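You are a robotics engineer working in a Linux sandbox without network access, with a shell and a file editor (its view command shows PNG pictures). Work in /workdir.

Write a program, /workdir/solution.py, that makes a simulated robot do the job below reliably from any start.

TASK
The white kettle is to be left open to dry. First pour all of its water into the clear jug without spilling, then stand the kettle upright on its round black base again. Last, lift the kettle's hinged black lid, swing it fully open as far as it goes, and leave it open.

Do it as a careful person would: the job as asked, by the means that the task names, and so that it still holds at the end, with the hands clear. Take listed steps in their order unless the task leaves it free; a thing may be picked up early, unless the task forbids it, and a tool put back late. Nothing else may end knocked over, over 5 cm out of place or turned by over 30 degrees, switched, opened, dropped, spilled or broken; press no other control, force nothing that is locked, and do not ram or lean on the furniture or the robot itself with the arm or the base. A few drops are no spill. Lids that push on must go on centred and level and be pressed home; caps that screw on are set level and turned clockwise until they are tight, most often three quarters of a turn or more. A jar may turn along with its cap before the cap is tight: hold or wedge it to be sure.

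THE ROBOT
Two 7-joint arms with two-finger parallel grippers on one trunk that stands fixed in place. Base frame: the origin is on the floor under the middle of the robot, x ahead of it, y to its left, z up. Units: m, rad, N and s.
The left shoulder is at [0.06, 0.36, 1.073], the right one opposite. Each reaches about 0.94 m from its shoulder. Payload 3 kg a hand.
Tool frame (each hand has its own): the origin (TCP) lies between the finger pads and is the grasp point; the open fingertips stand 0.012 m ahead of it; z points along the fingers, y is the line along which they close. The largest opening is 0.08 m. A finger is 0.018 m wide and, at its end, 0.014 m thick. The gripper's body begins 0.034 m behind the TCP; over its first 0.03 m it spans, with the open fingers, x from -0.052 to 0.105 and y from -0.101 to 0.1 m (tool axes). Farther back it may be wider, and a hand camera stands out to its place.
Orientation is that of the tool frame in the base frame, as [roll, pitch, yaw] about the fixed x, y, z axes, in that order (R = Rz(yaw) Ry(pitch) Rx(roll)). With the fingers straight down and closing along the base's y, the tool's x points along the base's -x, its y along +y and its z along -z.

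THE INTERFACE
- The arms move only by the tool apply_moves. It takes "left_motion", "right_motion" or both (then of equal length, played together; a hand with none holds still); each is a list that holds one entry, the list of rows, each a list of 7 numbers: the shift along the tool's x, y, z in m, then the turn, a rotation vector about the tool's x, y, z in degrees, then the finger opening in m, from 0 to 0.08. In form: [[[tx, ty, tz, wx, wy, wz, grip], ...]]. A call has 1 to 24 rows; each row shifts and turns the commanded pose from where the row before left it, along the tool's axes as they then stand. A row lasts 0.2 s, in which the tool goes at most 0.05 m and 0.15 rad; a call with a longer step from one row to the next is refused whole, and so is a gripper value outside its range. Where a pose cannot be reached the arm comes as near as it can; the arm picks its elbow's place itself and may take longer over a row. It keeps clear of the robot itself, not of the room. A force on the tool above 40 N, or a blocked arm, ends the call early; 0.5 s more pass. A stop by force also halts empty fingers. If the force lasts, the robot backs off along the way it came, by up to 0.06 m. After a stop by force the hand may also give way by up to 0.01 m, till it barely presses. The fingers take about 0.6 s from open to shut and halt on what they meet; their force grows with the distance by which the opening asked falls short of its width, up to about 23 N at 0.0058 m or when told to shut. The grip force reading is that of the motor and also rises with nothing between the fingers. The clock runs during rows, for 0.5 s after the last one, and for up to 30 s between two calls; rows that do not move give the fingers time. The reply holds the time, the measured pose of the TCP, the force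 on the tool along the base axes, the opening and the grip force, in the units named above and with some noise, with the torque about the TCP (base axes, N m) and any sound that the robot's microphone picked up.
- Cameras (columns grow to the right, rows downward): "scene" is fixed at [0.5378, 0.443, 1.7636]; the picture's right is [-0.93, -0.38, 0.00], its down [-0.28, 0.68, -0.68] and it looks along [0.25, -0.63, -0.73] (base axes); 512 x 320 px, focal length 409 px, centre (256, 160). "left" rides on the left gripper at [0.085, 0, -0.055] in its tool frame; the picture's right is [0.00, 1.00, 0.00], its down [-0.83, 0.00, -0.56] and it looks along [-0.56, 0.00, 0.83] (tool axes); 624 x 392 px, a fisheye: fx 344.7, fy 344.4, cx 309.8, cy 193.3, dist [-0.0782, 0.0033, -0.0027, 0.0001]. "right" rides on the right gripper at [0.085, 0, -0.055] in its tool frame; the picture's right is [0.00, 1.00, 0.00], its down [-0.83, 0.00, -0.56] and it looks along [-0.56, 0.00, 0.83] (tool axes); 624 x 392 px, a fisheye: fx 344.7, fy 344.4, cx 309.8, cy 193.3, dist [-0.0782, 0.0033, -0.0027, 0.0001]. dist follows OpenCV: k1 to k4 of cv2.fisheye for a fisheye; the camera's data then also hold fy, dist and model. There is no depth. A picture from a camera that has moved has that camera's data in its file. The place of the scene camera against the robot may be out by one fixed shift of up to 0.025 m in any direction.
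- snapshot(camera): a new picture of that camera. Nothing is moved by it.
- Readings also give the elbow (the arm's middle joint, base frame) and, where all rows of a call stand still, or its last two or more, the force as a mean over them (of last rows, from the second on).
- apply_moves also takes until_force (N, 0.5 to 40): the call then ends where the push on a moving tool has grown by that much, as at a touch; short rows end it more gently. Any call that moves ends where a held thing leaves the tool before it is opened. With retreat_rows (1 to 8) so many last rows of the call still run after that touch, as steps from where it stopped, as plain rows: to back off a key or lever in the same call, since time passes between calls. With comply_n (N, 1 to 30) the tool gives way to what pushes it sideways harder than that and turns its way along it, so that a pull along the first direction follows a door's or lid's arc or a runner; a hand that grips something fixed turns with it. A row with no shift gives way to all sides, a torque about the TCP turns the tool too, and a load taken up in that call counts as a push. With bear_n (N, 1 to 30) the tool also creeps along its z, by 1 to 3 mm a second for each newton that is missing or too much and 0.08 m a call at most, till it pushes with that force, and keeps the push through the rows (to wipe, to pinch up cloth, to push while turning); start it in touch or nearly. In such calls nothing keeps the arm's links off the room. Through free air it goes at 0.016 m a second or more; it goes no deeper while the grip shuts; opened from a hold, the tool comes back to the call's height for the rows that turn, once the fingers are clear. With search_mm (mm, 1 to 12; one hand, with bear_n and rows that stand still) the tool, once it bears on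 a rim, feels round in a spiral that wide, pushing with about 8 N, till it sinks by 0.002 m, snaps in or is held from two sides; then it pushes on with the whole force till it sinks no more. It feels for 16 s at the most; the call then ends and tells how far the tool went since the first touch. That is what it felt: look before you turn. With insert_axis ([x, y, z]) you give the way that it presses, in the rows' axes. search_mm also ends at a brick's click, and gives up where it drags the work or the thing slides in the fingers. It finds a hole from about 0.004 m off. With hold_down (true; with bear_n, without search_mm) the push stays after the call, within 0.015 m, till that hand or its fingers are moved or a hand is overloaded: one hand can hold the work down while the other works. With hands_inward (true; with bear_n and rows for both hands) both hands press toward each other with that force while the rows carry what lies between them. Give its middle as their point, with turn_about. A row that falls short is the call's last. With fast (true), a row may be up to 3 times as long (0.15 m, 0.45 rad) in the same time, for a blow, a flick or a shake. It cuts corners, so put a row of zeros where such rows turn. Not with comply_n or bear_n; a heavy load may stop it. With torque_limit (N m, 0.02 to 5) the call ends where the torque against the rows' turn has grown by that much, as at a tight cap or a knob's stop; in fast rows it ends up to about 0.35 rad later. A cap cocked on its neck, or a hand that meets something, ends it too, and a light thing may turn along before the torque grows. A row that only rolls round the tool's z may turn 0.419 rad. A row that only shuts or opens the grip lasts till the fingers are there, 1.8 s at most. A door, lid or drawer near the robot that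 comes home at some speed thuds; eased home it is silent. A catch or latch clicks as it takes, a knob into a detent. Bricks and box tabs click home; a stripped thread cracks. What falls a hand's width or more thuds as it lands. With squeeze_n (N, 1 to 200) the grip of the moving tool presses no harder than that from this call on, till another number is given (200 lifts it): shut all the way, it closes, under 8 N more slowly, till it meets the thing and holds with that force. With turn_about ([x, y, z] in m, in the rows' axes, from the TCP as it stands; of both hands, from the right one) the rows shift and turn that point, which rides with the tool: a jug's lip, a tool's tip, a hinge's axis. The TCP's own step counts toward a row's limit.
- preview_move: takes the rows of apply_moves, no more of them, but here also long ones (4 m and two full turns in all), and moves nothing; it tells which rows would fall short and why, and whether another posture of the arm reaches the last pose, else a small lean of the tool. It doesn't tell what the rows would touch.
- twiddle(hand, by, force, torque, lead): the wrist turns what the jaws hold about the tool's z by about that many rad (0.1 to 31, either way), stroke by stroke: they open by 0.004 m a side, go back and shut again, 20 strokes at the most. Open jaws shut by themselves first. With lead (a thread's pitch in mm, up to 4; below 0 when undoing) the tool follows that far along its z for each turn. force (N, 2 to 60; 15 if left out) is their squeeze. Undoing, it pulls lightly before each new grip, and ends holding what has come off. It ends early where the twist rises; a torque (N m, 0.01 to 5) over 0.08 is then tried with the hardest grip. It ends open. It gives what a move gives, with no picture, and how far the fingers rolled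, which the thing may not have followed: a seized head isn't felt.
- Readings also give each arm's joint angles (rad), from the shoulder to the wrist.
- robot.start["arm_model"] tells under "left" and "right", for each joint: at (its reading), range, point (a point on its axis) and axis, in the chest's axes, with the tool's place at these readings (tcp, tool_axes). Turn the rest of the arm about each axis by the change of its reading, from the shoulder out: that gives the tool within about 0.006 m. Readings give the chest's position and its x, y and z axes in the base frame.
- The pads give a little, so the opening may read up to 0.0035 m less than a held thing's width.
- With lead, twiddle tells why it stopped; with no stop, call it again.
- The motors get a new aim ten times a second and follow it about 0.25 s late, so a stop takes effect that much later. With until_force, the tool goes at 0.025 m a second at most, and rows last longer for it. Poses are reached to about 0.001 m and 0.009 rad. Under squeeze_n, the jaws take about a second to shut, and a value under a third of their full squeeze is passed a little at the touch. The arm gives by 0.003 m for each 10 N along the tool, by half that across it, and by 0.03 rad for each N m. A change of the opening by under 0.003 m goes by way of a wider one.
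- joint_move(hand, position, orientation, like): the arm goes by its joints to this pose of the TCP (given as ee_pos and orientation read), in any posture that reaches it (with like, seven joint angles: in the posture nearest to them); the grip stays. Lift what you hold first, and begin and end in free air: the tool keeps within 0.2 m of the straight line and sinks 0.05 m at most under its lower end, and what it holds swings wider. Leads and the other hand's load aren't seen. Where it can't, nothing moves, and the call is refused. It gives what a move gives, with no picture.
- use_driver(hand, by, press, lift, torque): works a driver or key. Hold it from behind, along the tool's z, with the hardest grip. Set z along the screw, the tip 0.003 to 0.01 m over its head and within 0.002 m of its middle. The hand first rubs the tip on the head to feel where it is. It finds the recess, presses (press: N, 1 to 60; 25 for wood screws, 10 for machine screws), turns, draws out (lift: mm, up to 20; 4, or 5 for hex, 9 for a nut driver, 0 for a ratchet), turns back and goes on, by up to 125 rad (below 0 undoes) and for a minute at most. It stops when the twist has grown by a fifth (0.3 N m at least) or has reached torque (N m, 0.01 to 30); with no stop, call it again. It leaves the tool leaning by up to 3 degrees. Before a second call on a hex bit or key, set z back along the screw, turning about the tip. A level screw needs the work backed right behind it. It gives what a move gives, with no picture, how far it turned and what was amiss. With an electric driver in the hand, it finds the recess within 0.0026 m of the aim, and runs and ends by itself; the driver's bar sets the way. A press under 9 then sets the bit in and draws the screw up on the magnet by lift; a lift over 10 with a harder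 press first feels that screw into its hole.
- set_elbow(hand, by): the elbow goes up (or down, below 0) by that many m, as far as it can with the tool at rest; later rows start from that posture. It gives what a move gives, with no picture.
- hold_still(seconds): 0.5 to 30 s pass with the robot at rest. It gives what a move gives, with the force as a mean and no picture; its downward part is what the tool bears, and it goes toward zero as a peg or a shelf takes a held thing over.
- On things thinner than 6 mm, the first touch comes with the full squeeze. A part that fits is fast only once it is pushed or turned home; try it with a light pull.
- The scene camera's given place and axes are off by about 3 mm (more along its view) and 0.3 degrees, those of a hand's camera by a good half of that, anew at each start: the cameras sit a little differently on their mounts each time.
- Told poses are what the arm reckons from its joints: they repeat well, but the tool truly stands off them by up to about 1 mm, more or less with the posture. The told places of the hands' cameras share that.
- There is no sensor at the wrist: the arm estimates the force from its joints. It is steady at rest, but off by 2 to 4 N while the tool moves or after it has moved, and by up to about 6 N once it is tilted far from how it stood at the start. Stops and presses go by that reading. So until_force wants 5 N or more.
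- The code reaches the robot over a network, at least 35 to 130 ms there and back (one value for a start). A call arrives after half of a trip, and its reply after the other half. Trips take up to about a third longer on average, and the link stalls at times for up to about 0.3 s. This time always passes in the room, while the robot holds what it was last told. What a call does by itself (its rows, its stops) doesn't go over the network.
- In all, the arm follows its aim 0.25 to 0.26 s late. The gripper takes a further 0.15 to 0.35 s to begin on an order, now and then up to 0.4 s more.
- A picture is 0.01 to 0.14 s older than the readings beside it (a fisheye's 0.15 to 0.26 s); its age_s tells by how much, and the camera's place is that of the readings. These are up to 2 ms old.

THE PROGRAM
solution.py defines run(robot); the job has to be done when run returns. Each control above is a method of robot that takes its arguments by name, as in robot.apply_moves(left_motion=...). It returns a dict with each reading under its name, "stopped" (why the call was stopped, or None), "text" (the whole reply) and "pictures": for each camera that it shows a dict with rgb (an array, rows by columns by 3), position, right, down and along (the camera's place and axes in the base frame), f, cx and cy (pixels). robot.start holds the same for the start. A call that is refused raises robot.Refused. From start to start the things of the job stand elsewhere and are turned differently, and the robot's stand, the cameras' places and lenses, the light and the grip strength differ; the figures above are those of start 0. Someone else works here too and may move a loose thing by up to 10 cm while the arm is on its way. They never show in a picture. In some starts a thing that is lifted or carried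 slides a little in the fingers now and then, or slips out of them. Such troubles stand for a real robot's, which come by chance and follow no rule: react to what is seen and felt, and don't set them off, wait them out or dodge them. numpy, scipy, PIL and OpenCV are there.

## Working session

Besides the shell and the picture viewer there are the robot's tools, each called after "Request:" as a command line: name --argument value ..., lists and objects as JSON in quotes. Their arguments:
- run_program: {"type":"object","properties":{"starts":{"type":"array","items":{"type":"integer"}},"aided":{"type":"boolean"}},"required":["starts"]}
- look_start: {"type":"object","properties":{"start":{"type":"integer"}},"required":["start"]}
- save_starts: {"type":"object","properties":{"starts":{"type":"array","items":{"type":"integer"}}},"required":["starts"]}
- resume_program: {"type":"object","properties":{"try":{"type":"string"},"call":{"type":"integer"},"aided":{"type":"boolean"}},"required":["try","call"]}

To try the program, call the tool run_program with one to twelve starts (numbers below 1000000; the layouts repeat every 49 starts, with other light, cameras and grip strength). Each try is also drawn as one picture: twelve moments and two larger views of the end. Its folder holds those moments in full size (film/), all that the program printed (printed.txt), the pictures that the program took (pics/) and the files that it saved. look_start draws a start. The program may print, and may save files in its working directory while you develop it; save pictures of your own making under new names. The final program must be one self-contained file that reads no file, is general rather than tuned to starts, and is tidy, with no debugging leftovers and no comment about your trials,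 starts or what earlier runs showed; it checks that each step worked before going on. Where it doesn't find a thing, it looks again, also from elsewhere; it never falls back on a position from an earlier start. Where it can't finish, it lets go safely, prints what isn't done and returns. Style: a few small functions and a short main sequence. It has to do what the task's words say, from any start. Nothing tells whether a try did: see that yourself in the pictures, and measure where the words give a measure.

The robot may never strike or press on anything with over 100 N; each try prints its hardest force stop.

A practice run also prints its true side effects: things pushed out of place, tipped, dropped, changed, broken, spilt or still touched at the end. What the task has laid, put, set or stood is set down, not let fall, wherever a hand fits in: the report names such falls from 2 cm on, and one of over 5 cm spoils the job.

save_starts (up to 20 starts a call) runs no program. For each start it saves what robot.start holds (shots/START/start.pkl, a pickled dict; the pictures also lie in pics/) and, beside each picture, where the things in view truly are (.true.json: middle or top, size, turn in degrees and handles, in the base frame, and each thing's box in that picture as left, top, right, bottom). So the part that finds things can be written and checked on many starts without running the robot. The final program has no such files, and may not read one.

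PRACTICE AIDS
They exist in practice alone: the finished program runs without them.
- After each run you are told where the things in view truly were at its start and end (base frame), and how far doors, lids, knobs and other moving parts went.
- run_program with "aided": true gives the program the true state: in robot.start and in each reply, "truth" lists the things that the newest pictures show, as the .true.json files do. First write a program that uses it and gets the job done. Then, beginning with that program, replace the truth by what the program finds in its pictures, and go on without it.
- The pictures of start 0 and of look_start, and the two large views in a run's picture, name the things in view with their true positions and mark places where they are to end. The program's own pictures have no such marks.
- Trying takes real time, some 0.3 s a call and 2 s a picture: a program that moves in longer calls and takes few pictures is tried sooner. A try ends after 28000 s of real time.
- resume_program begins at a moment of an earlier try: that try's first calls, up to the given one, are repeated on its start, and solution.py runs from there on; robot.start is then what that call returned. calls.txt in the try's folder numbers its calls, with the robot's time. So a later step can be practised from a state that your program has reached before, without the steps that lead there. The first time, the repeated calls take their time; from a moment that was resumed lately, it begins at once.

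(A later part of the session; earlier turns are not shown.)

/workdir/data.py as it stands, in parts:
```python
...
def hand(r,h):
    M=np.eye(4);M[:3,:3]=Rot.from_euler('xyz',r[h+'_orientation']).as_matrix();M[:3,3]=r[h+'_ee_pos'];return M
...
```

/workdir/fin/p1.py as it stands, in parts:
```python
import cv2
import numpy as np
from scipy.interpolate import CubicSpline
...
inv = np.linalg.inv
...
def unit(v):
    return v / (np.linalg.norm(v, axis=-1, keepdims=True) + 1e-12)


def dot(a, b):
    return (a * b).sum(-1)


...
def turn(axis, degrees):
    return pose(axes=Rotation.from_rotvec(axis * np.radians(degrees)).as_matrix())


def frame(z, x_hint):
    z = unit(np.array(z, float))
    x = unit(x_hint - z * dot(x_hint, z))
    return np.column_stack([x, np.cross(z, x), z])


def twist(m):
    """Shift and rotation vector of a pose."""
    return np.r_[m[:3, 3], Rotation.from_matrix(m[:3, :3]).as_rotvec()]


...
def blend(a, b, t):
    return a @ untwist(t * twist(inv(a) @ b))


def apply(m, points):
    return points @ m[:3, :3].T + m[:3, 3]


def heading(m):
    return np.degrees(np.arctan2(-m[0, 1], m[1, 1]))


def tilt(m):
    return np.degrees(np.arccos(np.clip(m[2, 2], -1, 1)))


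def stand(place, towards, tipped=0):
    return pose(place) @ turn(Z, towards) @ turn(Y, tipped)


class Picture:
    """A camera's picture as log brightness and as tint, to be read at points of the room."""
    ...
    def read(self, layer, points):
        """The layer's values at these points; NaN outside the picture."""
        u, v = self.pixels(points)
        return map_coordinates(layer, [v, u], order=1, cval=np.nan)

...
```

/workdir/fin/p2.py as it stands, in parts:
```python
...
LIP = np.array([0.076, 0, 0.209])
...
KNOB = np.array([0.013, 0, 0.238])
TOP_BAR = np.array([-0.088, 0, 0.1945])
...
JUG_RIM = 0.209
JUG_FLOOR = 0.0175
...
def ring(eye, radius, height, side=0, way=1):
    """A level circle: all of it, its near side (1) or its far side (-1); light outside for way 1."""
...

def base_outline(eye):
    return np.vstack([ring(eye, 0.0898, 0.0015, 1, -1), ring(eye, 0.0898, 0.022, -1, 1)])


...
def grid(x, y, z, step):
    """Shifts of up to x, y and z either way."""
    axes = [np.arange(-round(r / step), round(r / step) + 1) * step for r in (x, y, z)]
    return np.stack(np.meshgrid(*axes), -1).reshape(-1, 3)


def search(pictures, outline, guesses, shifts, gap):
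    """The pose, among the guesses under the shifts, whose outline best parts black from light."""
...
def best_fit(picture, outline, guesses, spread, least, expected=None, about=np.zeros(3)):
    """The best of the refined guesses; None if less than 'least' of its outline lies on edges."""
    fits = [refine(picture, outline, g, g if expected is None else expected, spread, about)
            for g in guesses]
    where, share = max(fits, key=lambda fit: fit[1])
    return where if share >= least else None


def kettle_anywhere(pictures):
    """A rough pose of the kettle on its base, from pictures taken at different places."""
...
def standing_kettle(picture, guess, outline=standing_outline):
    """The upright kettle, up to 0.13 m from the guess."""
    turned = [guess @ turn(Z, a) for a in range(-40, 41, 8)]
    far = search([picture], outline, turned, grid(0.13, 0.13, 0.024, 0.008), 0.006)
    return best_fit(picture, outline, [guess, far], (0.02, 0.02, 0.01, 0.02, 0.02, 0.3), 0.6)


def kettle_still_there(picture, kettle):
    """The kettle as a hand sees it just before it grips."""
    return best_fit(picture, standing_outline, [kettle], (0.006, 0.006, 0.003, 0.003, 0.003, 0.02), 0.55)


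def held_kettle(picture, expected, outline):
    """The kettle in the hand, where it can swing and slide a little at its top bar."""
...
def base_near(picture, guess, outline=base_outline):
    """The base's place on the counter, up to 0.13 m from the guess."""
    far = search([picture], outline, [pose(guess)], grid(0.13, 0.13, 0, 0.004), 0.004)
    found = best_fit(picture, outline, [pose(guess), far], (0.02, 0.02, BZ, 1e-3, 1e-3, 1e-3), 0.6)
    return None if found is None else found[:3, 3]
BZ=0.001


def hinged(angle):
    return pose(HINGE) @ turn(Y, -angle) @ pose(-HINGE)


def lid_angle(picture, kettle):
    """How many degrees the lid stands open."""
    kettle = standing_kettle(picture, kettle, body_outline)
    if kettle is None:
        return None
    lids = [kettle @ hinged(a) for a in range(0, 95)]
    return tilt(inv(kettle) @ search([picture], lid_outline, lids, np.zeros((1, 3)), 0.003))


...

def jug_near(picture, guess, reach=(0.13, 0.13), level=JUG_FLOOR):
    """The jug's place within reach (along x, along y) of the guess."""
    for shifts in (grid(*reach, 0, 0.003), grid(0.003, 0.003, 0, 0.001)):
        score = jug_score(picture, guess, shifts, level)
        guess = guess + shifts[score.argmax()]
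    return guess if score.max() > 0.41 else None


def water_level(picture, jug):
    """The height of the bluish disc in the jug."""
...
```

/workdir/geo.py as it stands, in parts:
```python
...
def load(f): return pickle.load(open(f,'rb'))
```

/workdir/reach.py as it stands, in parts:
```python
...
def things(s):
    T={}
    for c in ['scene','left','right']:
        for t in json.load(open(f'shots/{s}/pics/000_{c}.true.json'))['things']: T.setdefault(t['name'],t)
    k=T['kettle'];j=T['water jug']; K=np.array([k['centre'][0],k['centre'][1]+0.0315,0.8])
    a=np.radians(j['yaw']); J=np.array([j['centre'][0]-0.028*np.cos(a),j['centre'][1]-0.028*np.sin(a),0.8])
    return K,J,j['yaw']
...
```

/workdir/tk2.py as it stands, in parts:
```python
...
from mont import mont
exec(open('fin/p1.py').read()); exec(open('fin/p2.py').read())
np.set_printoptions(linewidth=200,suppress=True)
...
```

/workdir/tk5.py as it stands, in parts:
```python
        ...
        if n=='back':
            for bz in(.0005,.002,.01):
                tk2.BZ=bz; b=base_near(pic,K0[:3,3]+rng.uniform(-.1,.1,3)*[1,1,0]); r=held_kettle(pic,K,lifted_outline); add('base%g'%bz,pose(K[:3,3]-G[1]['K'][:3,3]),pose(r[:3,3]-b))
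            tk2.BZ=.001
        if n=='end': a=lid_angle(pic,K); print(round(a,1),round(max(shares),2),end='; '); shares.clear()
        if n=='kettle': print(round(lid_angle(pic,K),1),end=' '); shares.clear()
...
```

```bash
cd /workdir && python - <<'EOF'
import re
p1=open('fin/p1.py').read()
p1=p1.replace('''import cv2
''','''"""Pour the kettle's water into the jug, stand the kettle on its base and leave its lid open.

The right hand turns the kettle, watches while the left hand pours, and opens the lid. Things are
found by fitting their outlines to the pictures. Poses are 4 x 4 matrices, angles are in degrees.
"""
import cv2
''')
p1=p1.replace('''def frame(z, x_hint):
    z = unit(np.array(z, float))
    x = unit(x_hint - z * dot(x_hint, z))
    return np.column_stack([x, np.cross(z, x), z])


''','')
open('fin/p1.py','w').write(p1)
p2=open('fin/p2.py').read()
p2=p2.replace("(0.02, 0.02, BZ, 1e-3, 1e-3, 1e-3)","(0.02, 0.02, 0.004, 1e-3, 1e-3, 1e-3)").replace("BZ=0.001\n","")
p2=p2.replace('''    return best_fit(picture, standing_outline, [kettle], (0.006, 0.006, 0.003, 0.003, 0.003, 0.02), 0.55)
''','''    near = search([picture], outline, [kettle], grid(0.009, 0.009, 0.006, 0.003), 0.003)
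    spread = (0.006, 0.006, 0.003, 0.003, 0.003, 0.02)
    return best_fit(picture, outline, [kettle, near], spread, 0.55, kettle)
''').replace("def kettle_still_there(picture, kettle):","def kettle_still_there(picture, kettle, outline=standing_outline):")
p2=p2.replace('''def base_outline(eye):
    return np.vstack([ring(eye, 0.0898, 0.0015, 1, -1), ring(eye, 0.0898, 0.022, -1, 1)])
''','''def base_front(eye):
    return ring(eye, 0.0898, 0.0015, 1, -1)


def base_outline(eye):
    return np.vstack([base_front(eye), ring(eye, 0.0898, 0.022, -1, 1)])
''')
p2=p2.replace('''def jug_near(picture, guess, reach=(0.13, 0.13), level=JUG_FLOOR):
    """The jug's place within reach (along x, along y) of the guess."""
    for shifts in (grid(*reach, 0, 0.003), grid(0.003, 0.003, 0, 0.001)):
        score = jug_score(picture, guess, shifts, level)
        guess = guess + shifts[score.argmax()]
    return guess if score.max() > 0.41 else None
''','''def jug_near(picture, guess, reach, level, least=0.41):
    """The jug's place within reach of the guess, with its water at this level."""
    for shifts in (grid(reach, reach, 0, 0.003), grid(0.003, 0.003, 0, 0.001)):
        score = jug_score(picture, guess, shifts, level)
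        guess = guess + shifts[score.argmax()]
    return guess if score.max() > least else None
''')
open('fin/p2.py','w').write(p2)
EOF
cat > fin/p3.py <<'EOF'


class Trouble(Exception):
    """Something is not seen, or has not worked."""


def check(condition, complaint):
    if not condition:
        raise Trouble(complaint)


def size(m):
    """The lengths of a pose's shift and of its turn (rad)."""
    return np.linalg.norm(twist(m).reshape(2, 3), axis=1)


class Hand:
    """One arm with its gripper and its camera."""

    def __init__(self, robot, side):
        self.robot, self.side, self.reply = robot, side, robot.start
        self.picture = Picture(robot.start["pictures"][side])
        self.home, self.home_joints = self.pose(), self.reading("joint angles")
        self.mount = inv(pose(self.picture.eye, self.picture.axes.T)) @ self.home
        self.opening, self.engaged = 0.08, False

    def reading(self, name):
        return self.reply[f"{self.side}_{name}"]

    def pose(self):
        axes = Rotation.from_euler("xyz", self.reading("orientation")).as_matrix()
        return pose(self.reading("ee_pos"), axes)

    def holds(self):
        return 0.012 < self.reading("gripper_width") < 0.036

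    def play(self, steps, **options):
        """Play the steps as rows; gives why they were stopped, if they were."""
        rows = [[*s[:3].tolist(), *np.degrees(s[3:]).tolist(), self.opening] for s in steps]
        self.reply = self.robot.apply_moves(**{f"{self.side}_motion": [rows]}, **options)
        return self.reply["stopped"]

    def follow(self, path, step=0.035, swing=0.11, **options):
        """Go along path(0) to path(1) with soft starts and stops; tells whether the end is reached."""
        marks = [path(t) for t in np.linspace(0, 1, 21)]
        rows = sum(max(size(inv(a) @ b) / (step, swing)) for a, b in zip(marks, marks[1:]))
        calls = int(rows / 17) + 1
        n = int(rows / calls * 1.25) + 2
        ramp = np.minimum(np.arange(1, n + 1), np.arange(n, 0, -1)).clip(1, max(1, n / 5))
        for call in range(calls):
            off = inv(path(call / calls)) @ self.pose()
            poses = [path((call + t) / calls) @ blend(off, pose(), t)
                     for t in np.cumsum([0, *ramp, 0]) / ramp.sum()]
            stopped = self.play([twist(inv(a) @ b) for a, b in zip(poses, poses[1:])], **options)
            check(not stopped, stopped)
        return all(size(inv(path(1)) @ self.pose()) < (0.01, 0.1))

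    def go(self, goal, **options):
        start = self.pose()
        return self.follow(lambda t: blend(start, goal, t), **options)

    def jump(self, goal, joints):
        angles = Rotation.from_matrix(goal[:3, :3]).as_euler("xyz")
        self.reply = self.robot.joint_move(hand=self.side, position=goal[:3, 3].tolist(),
                                           orientation=angles.tolist(), like=list(joints))
        check(not self.reply["stopped"], self.reply["stopped"])

    def sink(self, depth):
        """Go straight down till something bears the load; tells whether anything did."""
        down = np.r_[-depth / 24 * self.pose()[2, :3], 0, 0, 0]
        return bool(self.play([down] * 24, until_force=8))

    def rest(self, seconds):
        self.reply = self.robot.hold_still(seconds=seconds)

    def fingers(self, opening, squeeze=200):
        self.opening = opening
        self.play([np.zeros(6)], squeeze_n=squeeze)

    def release(self):
        """Open and draw back, if the fingers are at something."""
        if self.engaged:
            self.fingers(0.05)
            self.go(self.pose() @ STAND_OFF, step=0.015)
            self.engaged = False

    def snap(self):
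        self.picture = Picture(self.robot.snapshot(camera=self.side)["pictures"][self.side])
        return self.picture

    def look(self, eye, target):
        """Take a picture of the target from the eye's place, with the camera under the hand."""
        along = unit(target - eye)
        right = unit(np.cross(Z, along))
        goal = pose(eye, np.column_stack([right, np.cross(along, right), along])) @ self.mount
        if size(inv(goal) @ self.pose())[0] > 0.02:
            self.opening = 0.08
            self.go(goal)
        return self.snap()

    def look_for(self, thing, place, view, find):
        """What 'find' makes of this view of the place or, failing that, of views near it."""
        eye, target = place + view
        for farther, round_by in ((1, 0), (1.12, 10), (1.12, -10)):
            found = find(self.look(target + farther * apply(turn(Z, round_by), eye - target), target))
            if found is not None:
                return found
        raise Trouble(f"{thing} is not to be seen")


# Views: an eye and a target, from a thing's place on the counter.
FIRST_VIEW = np.array([(-0.18, -0.22, 0.34), (0, -0.02, 0.12)])
SIDE_VIEW = np.array([(-0.08, -0.36, 0.27), (0, 0, 0.13)])
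LID_VIEW = np.array([(-0.28, -0.14, 0.36), (0, 0, 0.2)])
JUG_VIEW = np.array([(-0.24, 0, 0.47), (0, 0, 0.18)])
POUR_VIEW = np.array([(-0.32, -0.37, 0.33), (0, -0.05, 0.255)])

# Grips, in the kettle's frame. The left hand takes the handle's top bar from the side with one
# finger under it, and pours by rolling its wrist; for that the spout has to point to PICK_HEADING.
POST_GRIP = pose((-0.1245, 0, 0.125)) @ turn(Z, -25) @ turn(Y, 116)
BAR_GRIP = pose(TOP_BAR) @ turn(Y, 5) @ turn(Z, -80) @ turn(X, -90) @ turn(Y, 90) @ pose(0.002 * Z)
BAR_POSTURE = (0.7, 0.65, 0.15, 1.5, -2.3, 0.7, -2.2)
STAND_OFF = pose(-0.09 * Z)
PICK_HEADING, POUR_HEADING = 57, 76
LID_STOP = 82


def knob_grip(angle):
    return pose(apply(hinged(angle), KNOB)) @ turn(Y, 165 - 0.61 * angle)


def hanging(kettle):
    """The kettle swung nose down round its top bar, where its weight twists the grip less."""
    return kettle @ pose(TOP_BAR) @ turn(Y, 18) @ pose(-TOP_BAR)


def over_jug(jug, tipped, back, height):
    """The tipped kettle, with its lip so far back from and over the middle of the jug's mouth."""
    lip = stand(jug, POUR_HEADING) @ pose((-back, 0, JUG_RIM + height))
    return lip @ turn(Y, tipped) @ pose(-LIP)


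class Job:
    """The two hands, and what they last saw of the things."""

    def __init__(self, robot):
        self.robot, self.left, self.right = robot, Hand(robot, "left"), Hand(robot, "right")
        self.kettle = None  # the pose in which it last stood
        self.hold = None  # the left hand's pose in the frame of the kettle that it carries
        self.trail = []  # the poses by which it was carried to the jug
        self.base = self.jug = None
        self.level, self.lid = JUG_FLOOR, 0

    def search_kettle(self):
        pictures = [Picture(p) for p in self.robot.start["pictures"].values()]
        for y in (-0.3, 0, 0.3):
            rough = kettle_anywhere(pictures)
            pictures.append(self.right.look(*(rough[:3, 3] + FIRST_VIEW)))
            kettle = standing_kettle(pictures[-1], rough)
            if kettle is not None:
                return kettle
            pictures.append(self.right.look(np.array([0.45, y, 1.35]), np.array([0.8, y, 0.85])))
        raise Trouble("the kettle is not to be seen")

    def find_kettle(self, view=SIDE_VIEW, outline=standing_outline):
        self.kettle = self.right.look_for("the standing kettle", self.kettle[:3, 3], view,
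                                          lambda p: standing_kettle(p, self.kettle, outline))
        check(tilt(self.kettle) < 8, "the kettle does not stand upright")

    def find_jug(self):
        for y in (0.3, 0.4, 0.2, 0.6):
            middle = self.base + (0.08, y, 0)
            self.jug = jug_near(self.left.look(*(middle + JUG_VIEW)), middle, 0.18, self.level)
            if self.jug is not None:
                return
        raise Trouble("the jug is not to be seen")

    def take(self, hand, grip, squeeze=200, outline=standing_outline):
        """Grip the standing kettle, after a last look from close by."""
        hand.opening = 0.05
        hand.go(self.kettle @ grip @ STAND_OFF)
        hand.engaged = True
        seen = kettle_still_there(hand.snap(), self.kettle, outline)
        check(seen is not None, "the kettle is not where it was")
        reached = hand.go(blend(self.kettle, seen, 0.5) @ grip, step=0.012, until_force=12)
        check(reached, "the kettle is out of reach")
        hand.fingers(0, squeeze)
        check(hand.holds(), "the fingers missed the kettle")

    def turn_kettle(self):
        """Turn the kettle where it stands, so that the left hand can take it."""
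        if self.kettle is None:
            self.kettle = self.search_kettle()
        else:
            self.find_kettle()
        if abs(PICK_HEADING - heading(self.kettle)) > 4:
            self.take(self.right, POST_GRIP)
            start, by = self.kettle, PICK_HEADING - heading(self.kettle)
            self.kettle = start @ turn(Z, by)
            self.right.follow(lambda t: start @ turn(Z, t * by) @ POST_GRIP, swing=0.04)
            self.right.release()
        self.find_kettle()
        check(abs(PICK_HEADING - heading(self.kettle)) < 6, "the kettle has not turned")
        if self.base is None:
            self.base = self.kettle[:3, 3]

    def held(self):
        return self.left.pose() @ inv(self.hold)

    def carry(self, goal, swing=0.04):
        """Bring the held kettle to this pose, its lip in a straight line."""
        a, b, hold = self.held() @ pose(LIP), goal @ pose(LIP), pose(-LIP) @ self.hold
        reached = self.left.follow(lambda t: blend(a, b, t) @ hold, 0.012, swing)
        check(self.left.holds(), "the kettle has slipped out")
        check(reached, "the arm cannot carry the kettle there")

    def advance(self, goal, swing=0.04):
        self.carry(goal, swing)
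        self.trail.append(goal)

    def retrace(self):
        self.right.look(*(self.base + SIDE_VIEW))
        while self.trail:
            self.carry(self.trail.pop())

    def track(self, place, view, outline):
        """See how the kettle now lies in the fingers."""
        seen = self.right.look_for("the held kettle", place, view,
                                   lambda p: held_kettle(p, self.held(), outline))
        self.hold = inv(seen) @ self.left.pose()

    def pick_up(self):
        self.left.jump(pose(0.15 * Z) @ self.kettle @ BAR_GRIP @ pose(-0.12 * Z), BAR_POSTURE)
        self.take(self.left, BAR_GRIP)
        self.hold = inv(self.kettle) @ self.left.pose()
        self.left.go(pose(0.04 * Z) @ self.left.pose(), step=0.004)
        self.left.rest(1)
        self.track(self.base, SIDE_VIEW, standing_outline)
        self.carry(pose(0.13 * Z) @ hanging(self.kettle))
        self.track(self.base, SIDE_VIEW, lifted_outline)

    def aim(self):
        """Bring the spout over the jug, and follow the jug if it has been moved."""
        between = (PICK_HEADING + POUR_HEADING) / 2
        self.advance(stand(self.kettle[:3, 3] + (-0.04, 0.02, 0.25), between, 18))
        for _ in range(4):
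            aimed_at = self.jug
            self.advance(over_jug(aimed_at, 45, 0.04, 0.16))
            self.jug = self.right.look_for("the jug", aimed_at, POUR_VIEW,
                                           lambda p: jug_near(p, aimed_at, 0.13, self.level))
            self.track(self.jug, POUR_VIEW, lifted_outline)
            if np.linalg.norm(self.jug - aimed_at) < 0.015:
                return
        raise Trouble("the jug keeps moving")

    def tip(self, angle, seconds):
        """Tip the kettle, its wall clear of the jug's rim; gives the rise of the water in the jug."""
        height = 0.022 + 0.05 / np.tan(np.radians(min(angle, 90)))
        self.advance(over_jug(self.jug, angle, 0.018, height), 0.04 if angle <= 70 else 0.012)
        self.left.rest(seconds)
        self.track(self.jug, POUR_VIEW, lifted_outline)
        level = water_level(self.right.picture, self.jug)
        in_place = jug_near(self.right.picture, self.jug, 0.009, level, 0.3) is not None
        check(in_place, "the jug is not under the spout")
        rise, self.level = level - self.level, level
        return rise

    def pour(self):
        for angle in (60, *range(70, 113, 7)):
            self.tip(angle, 1)
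        drained = any(self.tip(112, 3) < 0.002 and tilt(self.held()) > 106 for _ in range(5))
        check(drained, "the kettle has not drained")
        check(self.level > JUG_FLOOR + 0.008, "no water has reached the jug")

    def set_down(self):
        """Lower the kettle into its base, a little aside each time that it lands on the rim."""
        self.carry(stand(self.base + 0.13 * Z, PICK_HEADING))
        found = self.right.look_for("the base", self.base, SIDE_VIEW, lambda p: base_near(p, self.base))
        self.base = np.r_[found[:2], self.base[2]]
        self.track(self.base, SIDE_VIEW, lifted_outline)
        for aside in (0 * Y, Y, -Y, X, -X):
            self.kettle = stand(self.base + 0.003 * aside, PICK_HEADING)
            for height in (0.05, 0.025, 0.012):
                self.carry(pose(height * Z) @ self.kettle)
                self.track(self.base, SIDE_VIEW, standing_outline)
            self.carry(pose(0.012 * Z) @ self.kettle)
            borne = self.left.sink(0.024)
            self.track(self.base, SIDE_VIEW, standing_outline)
            if borne and apply(self.held(), 0.016 * Z)[2] - self.base[2] < 0.02:
                self.hold = None
                return
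        raise Trouble("the kettle does not go into its base")

    def let_go(self):
        """Free both hands; a kettle that is still carried is first put where it stood."""
        if self.hold is not None and self.left.holds():
            self.retrace()
            self.carry(pose(0.07 * Z) @ self.kettle)
            check(self.left.sink(0.11), "nothing bears the kettle")
        self.hold, self.trail = None, []
        self.right.release()
        if self.left.engaged:
            self.left.release()
            self.left.go(pose(0.15 * Z) @ self.left.pose())
        self.left.jump(self.left.home, self.left.home_joints)


def empty_kettle(job):
    job.turn_kettle()
    job.find_jug()
    job.pick_up()
    job.aim()
    job.pour()


def put_kettle_back(job):
    if job.hold is None:
        job.turn_kettle()
        job.pick_up()
    job.retrace()
    job.set_down()
    job.let_go()
    job.find_kettle()
    foot = job.kettle[:3, 3]
    base = job.right.look_for("the base", foot, SIDE_VIEW, lambda p: base_near(p, foot, base_front))
    seated = np.linalg.norm(foot[:2] - base[:2]) < 0.006 and tilt(job.kettle) < 2
    check(seated, "the kettle does not sit in its base")


def open_lid(job):
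    job.take(job.right, knob_grip(job.lid), 10, standing_outline if job.lid < 5 else body_outline)
    kettle, start = job.kettle, job.lid
    job.right.follow(lambda t: kettle @ knob_grip(start + t * (LID_STOP + 4 - start)), 0.008, 0.04)
    job.right.release()
    job.right.rest(1)
    job.find_kettle(LID_VIEW, body_outline)
    job.lid = lid_angle(job.right.picture, job.kettle)
    check(job.lid > LID_STOP - 7, "the lid is not fully open")


def attempt(job, step):
    """Do a step; after any trouble let go and begin it anew. Tells whether it got done."""
    for _ in range(4):
        try:
            step(job)
            return True
        except (Trouble, job.robot.Refused) as trouble:
            print("Trouble:", trouble)
        try:
            job.let_go()
        except (Trouble, job.robot.Refused) as trouble:
            print("Trouble in letting go:", trouble)
            return False
    return False


def run(robot):
    job = Job(robot)
    steps = [(empty_kettle, "pouring the water into the jug"),
             (put_kettle_back, "standing the kettle on its base"),
             (open_lid, "opening the lid")]
    for done, (step, _) in enumerate(steps):
        if not attempt(job, step):
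            print("Not done:", ", ".join(name for _, name in steps[done:]))
            return
    print("The water is in the jug, and the kettle stands open on its base.")
EOF
python - <<'EOF'
p2=open('/workdir/fin/p2.py').read()
p2=p2.replace('''    kettle = standing_kettle(picture, kettle, body_outline)
    if kettle is None:
        return None
''','')
open('/workdir/fin/p2.py','w').write(p2)
EOF
cat > dev/wrap.py <<'EOF'


# ---------------------------------------------------------------- practice logging (not in the final file)
import pickle as _pk, sys as _sys, time as _time
_run = run
_L = dict(truth=None, n=0, sh=[], t=0, best=0)
def _log(*a):
    with open('log.txt', 'a') as f: print('%.1f' % _L['t'], *a, file=f)
def _ktrue():
    T = {t['name']: t for t in _L['truth'] or []}
    if 'kettle' not in T or 'kettle lid' not in T: return None
    k = T['kettle']; l = T['kettle lid']
    M = np.array([[-0.0315,0,0.114],[-0.125,0,0.129],[-0.062,0,0.215],[-0.062,-0.1,0.215]]); W = np.array([k['centre'],k['handles'][0],l['pivot'],np.array(l['pivot'])+0.1*np.array(l['axis'])])
    R = Rotation.align_vectors(W-W.mean(0), M-M.mean(0))[0].as_matrix(); return pose(W.mean(0)-R@M.mean(0), R)
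def _jtrue():
    for j in _L['truth'] or []:
        if j['name'] == 'water jug':
            a = np.radians(j['yaw']); return np.array([j['centre'][0]-0.0245*np.cos(a), j['centre'][1]-0.0245*np.sin(a), 0.8])
class _Proxy:
    def __init__(s, r): s.r = r; s.start = r.start; s.Refused = r.Refused
    def __getattr__(s, name):
        def f(**kw):
            r = getattr(s.r, name)(**kw); _L['n'] += 1; _L['t'] = r.get('time', _L['t'])
            if name == 'snapshot': _L['truth'] = r.get('truth')
            else:
                h = 'left' if ('left_motion' in kw or kw.get('hand') == 'left' or name == 'hold_still') else 'right'
                _log('  #%d' % _L['n'], name, h, r[h+'_ee_pos'], 'F', r[h+'_wrist_force'], 'w', r[h+'_gripper_width'], r[h+'_finger_force'], 'q', np.round(r[h+'_joint angles'], 1).tolist(), 'STOP ' + r['stopped'] if r['stopped'] else '')
            return r
        return f
def _spy(name):
    g = globals()[name]
    def f(*a, **k):
        _L['sh'] = []; r = g(*a, **k); s = ''
        if isinstance(r, np.ndarray) and r.shape == (4, 4):
            s = 'K %s head %.1f tilt %.1f' % (np.round(r[:3, 3], 4), heading(r), tilt(r)); K = _ktrue()
            if K is not None and name != 'kettle_anywhere': s += ' ERR %s lip %s' % (np.round(twist(inv(K) @ r) * ([1e3]*3+[57.3]*3), 1).tolist(), np.round(1e3*(apply(r, LIP)-apply(K, LIP)), 1).tolist())
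            if name == 'held_kettle': s += ' hold ' + str(np.round(twist(inv(pose(TOP_BAR)) @ BAR_GRIP @ inv(_L['job'].left.pose()) @ r @ pose(TOP_BAR)) * ([1e3]*3+[57.3]*3), 1).tolist())
        elif r is not None:
            s = str(np.round(r, 4)); J = _jtrue()
            if name == 'jug_near' and J is not None: s += ' ERR ' + str(np.round(1e3*(r-J), 1).tolist())
        _log('#%d' % _L['n'], name, s or 'NONE', 'share %.2f' % max(_L['sh'], default=0) if name != 'jug_near' else 'share %.2f' % _L['best'])
        return r
    globals()[name] = f
_refine, _js, _Job = refine, jug_score, Job
def refine(*a, **k):
    r = _refine(*a, **k); _L['sh'].append(r[1]); return r
def jug_score(*a):
    r = _js(*a); _L['best'] = r.max(); return r
def Job(robot):
    _L['job'] = _Job(robot); return _L['job']
for _n in 'kettle_anywhere standing_kettle kettle_still_there held_kettle base_near lid_angle jug_near water_level'.split(): _spy(_n)
def run(robot):
    _run(_Proxy(robot))
EOF
cat > mk.sh <<'EOF'
#!/bin/bash
# mk.sh [extra files]: final parts plus practice files
cd /workdir && cat fin/p1.py fin/p2.py fin/p3.py "$@" > solution.py && python -c "import solution" && wc -l solution.py
EOF
chmod +x mk.sh; ./mk.sh dev/wrap.py; python - <<'EOF'
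import sys; sys.path.insert(0,'/workdir')
import solution as S, numpy as np
ns={}; exec(open('/workdir/dev/lib.py').read()+open('/workdir/dev/a3.py').read(),ns)
print(np.abs(S.BAR_GRIP-ns['BAR']).max(), np.abs(S.POST_GRIP-ns['POST']).max())
for a in (0,40,86):
    p=np.radians(75-50*a/82); K=ns['T'](ns['HINGE']+ns['rot']([0,1,0],-a)@(ns['KNOB']-ns['HINGE']),ns['frame']([np.cos(p),0,-np.sin(p)],[-1,0,-1])); print(np.abs(K-S.knob_grip(a)).max())
import pickle
class R: start=pickle.load(open('/workdir/runs/012_start5/start.pkl','rb'))
h=S.Hand(R,'right'); print(np.round(np.linalg.inv(h.mount),3))
EOF
sed -i 's/for bz in(.0005,.002,.01)/for bz in(.004,)/; s/a=lid_angle(pic,K)/a=lid_angle(pic,standing_kettle(pic,K,body_outline))/' tk5.py; python tk5.py
```

```text
746 solution.py
2.3592239273284576e-16 0.003405612677847225
3.3306690738754696e-16
0.00013158720198669371
0.00033810266365080777
[[ 0.001 -0.827 -0.562  0.085]
 [ 1.     0.     0.001  0.   ]
 [-0.001 -0.562  0.827 -0.055]
 [ 0.     0.     0.     1.   ]]
0.0 81.0 0.93; 0.0 80.0 0.95; 0.0 false bar [np.float64(0.25), np.float64(0.9393939393939394)] [-0.002  0.001  0.006]
81.0 0.95; 0.0 82.0 0.97; 0.0 false bar [np.float64(0.23770491803278687), np.float64(0.6742424242424242)] [-0.006 -0.001  0.004]
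81.0 0.97; 0.0 81.0 0.95; 0.0 80.0 0.95; 0.0 80.0 0.97; 0.0 81.0 0.94; 0.0 false post [np.float64(0.28421052631578947), np.float64(0.6458333333333334)] [-0.002 -0.006  0.004]
81.0 0.95; 0.0 78.0 0.98; 1.0 85.0 0.98; 139.46749114990234
kettle0       mean [-1.4 -0.9  0.1 -0.4  0.   0.1  0.9] max [4.1 3.  4.3 0.6 0.3 0.3 0.9] share [0.9  0.93]
kettle1       mean [-1.4 -0.9  0.1 -0.4  0.   0.1  0.9] max [4.2 3.1 4.3 0.6 0.3 0.3 0.9] share [0.89 0.93]
post          mean [-0.  -0.9  0.5  0.  -0.  -0.1  0.8] max [4.3 1.9 2.1 0.1 0.2 0.3 0.8] share [0.77 0.8 ]
turned0       mean [ 1.6 -1.3 -1.  -0.3 -0.1 -0.3  0.9] max [5.6 4.1 3.  0.5 0.5 0.6 0.9] share [0.83 0.86]
turned1       mean [ 1.7 -1.4 -1.1 -0.3 -0.1 -0.3  0.9] max [5.9 4.1 3.1 0.6 0.4 0.5 0.9] share [0.83 0.86]
kettle-base   mean [0.5 0.8 0.  0.  0.  0.  1. ] max [1.3 1.6 0.5 0.  0.  0.  1. ] share [0.94 0.99]
bar           mean [-1.5  0.9  2.8 -0.  -0.1 -0.2  1. ] max [5.4 4.7 6.  0.2 0.4 0.7 1. ] share [0.93 0.96]
base0.004     mean [0.2 1.3 0.7 0.  0.  0.  1. ] max [2.  2.5 1.9 0.  0.  0.  1. ] share [0.93 0.96]
stood0        mean [ 1.1 -0.8 -1.1 -0.3  0.  -0.1  0.9] max [4.3 3.7 3.  0.5 0.3 0.4 0.9] share [0.83 0.86]
stood1        mean [ 1.2 -0.9 -1.2 -0.3  0.  -0.2  0.9] max [4.5 3.7 3.2 0.5 0.3 0.4 0.9] share [0.83 0.85]
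knob          mean [ 1.2 -0.2 -0.4 -0.  -0.1 -0.2  0.7] max [4.5 2.2 3.9 0.3 0.3 1.  0.8] share [0.69 0.73]
```

```bash
cd /workdir && python - <<'EOF'
p=open('fin/p3.py').read()
p=p.replace('''        check(seen is not None, "the kettle is not where it was")
''','''        check(seen is not None and size(inv(self.kettle) @ seen)[0] < 0.014, "the kettle has moved")
''')
open('fin/p3.py','w').write(p)
EOF
./mk.sh dev/wrap.py
```

```text
746 solution.py
```

Request:
run_program --starts '[17]' --aided true

```text
start 17: the program ran to its end; ended at 206 s after 99 calls; force stops 0; side effects: none; picture: runs/013_start17/film.png
truly, at the start (base frame, m): kettle middle [0.73, -0.183, 0.914], turned -90.0 degrees; water jug middle [0.802, 0.187, 0.905], turned 178.0 degrees; kettle base top [0.73, -0.152, 0.817], turned 180.0 degrees; kettle lid middle [0.731, -0.155, 1.015], turned to -0.0 degrees (shut 0.0, open 82.0)
truly, at the end (base frame, m): kettle middle [0.711, -0.177, 0.914], turned -123.0 degrees; water jug middle [0.802, 0.187, 0.905], turned 178.0 degrees; kettle lid middle [0.7, -0.196, 1.072], turned to 82.0 degrees (shut 0.0, open 82.0); kettle switch middle [0.617, -0.145, 0.838], turned to 0.0 degrees (shut 0.0, open 14.0); kettle base middle [0.73, -0.152, 0.811], turned -90.0 degrees; mug middle [0.6, 0.03, 0.847], turned -80.0 degrees
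truly, parts that move: kettle lid turns from 0 (shut) to 82 (open) degrees: -0 at the start, -0 to 82 on the way, 82 at the end; kettle switch turns from 0 (shut) to 14 (open) degrees: 0 at the start, 0 to 0 on the way, 0 at the end
The water is in the jug, and the kettle stands open on its base.
```

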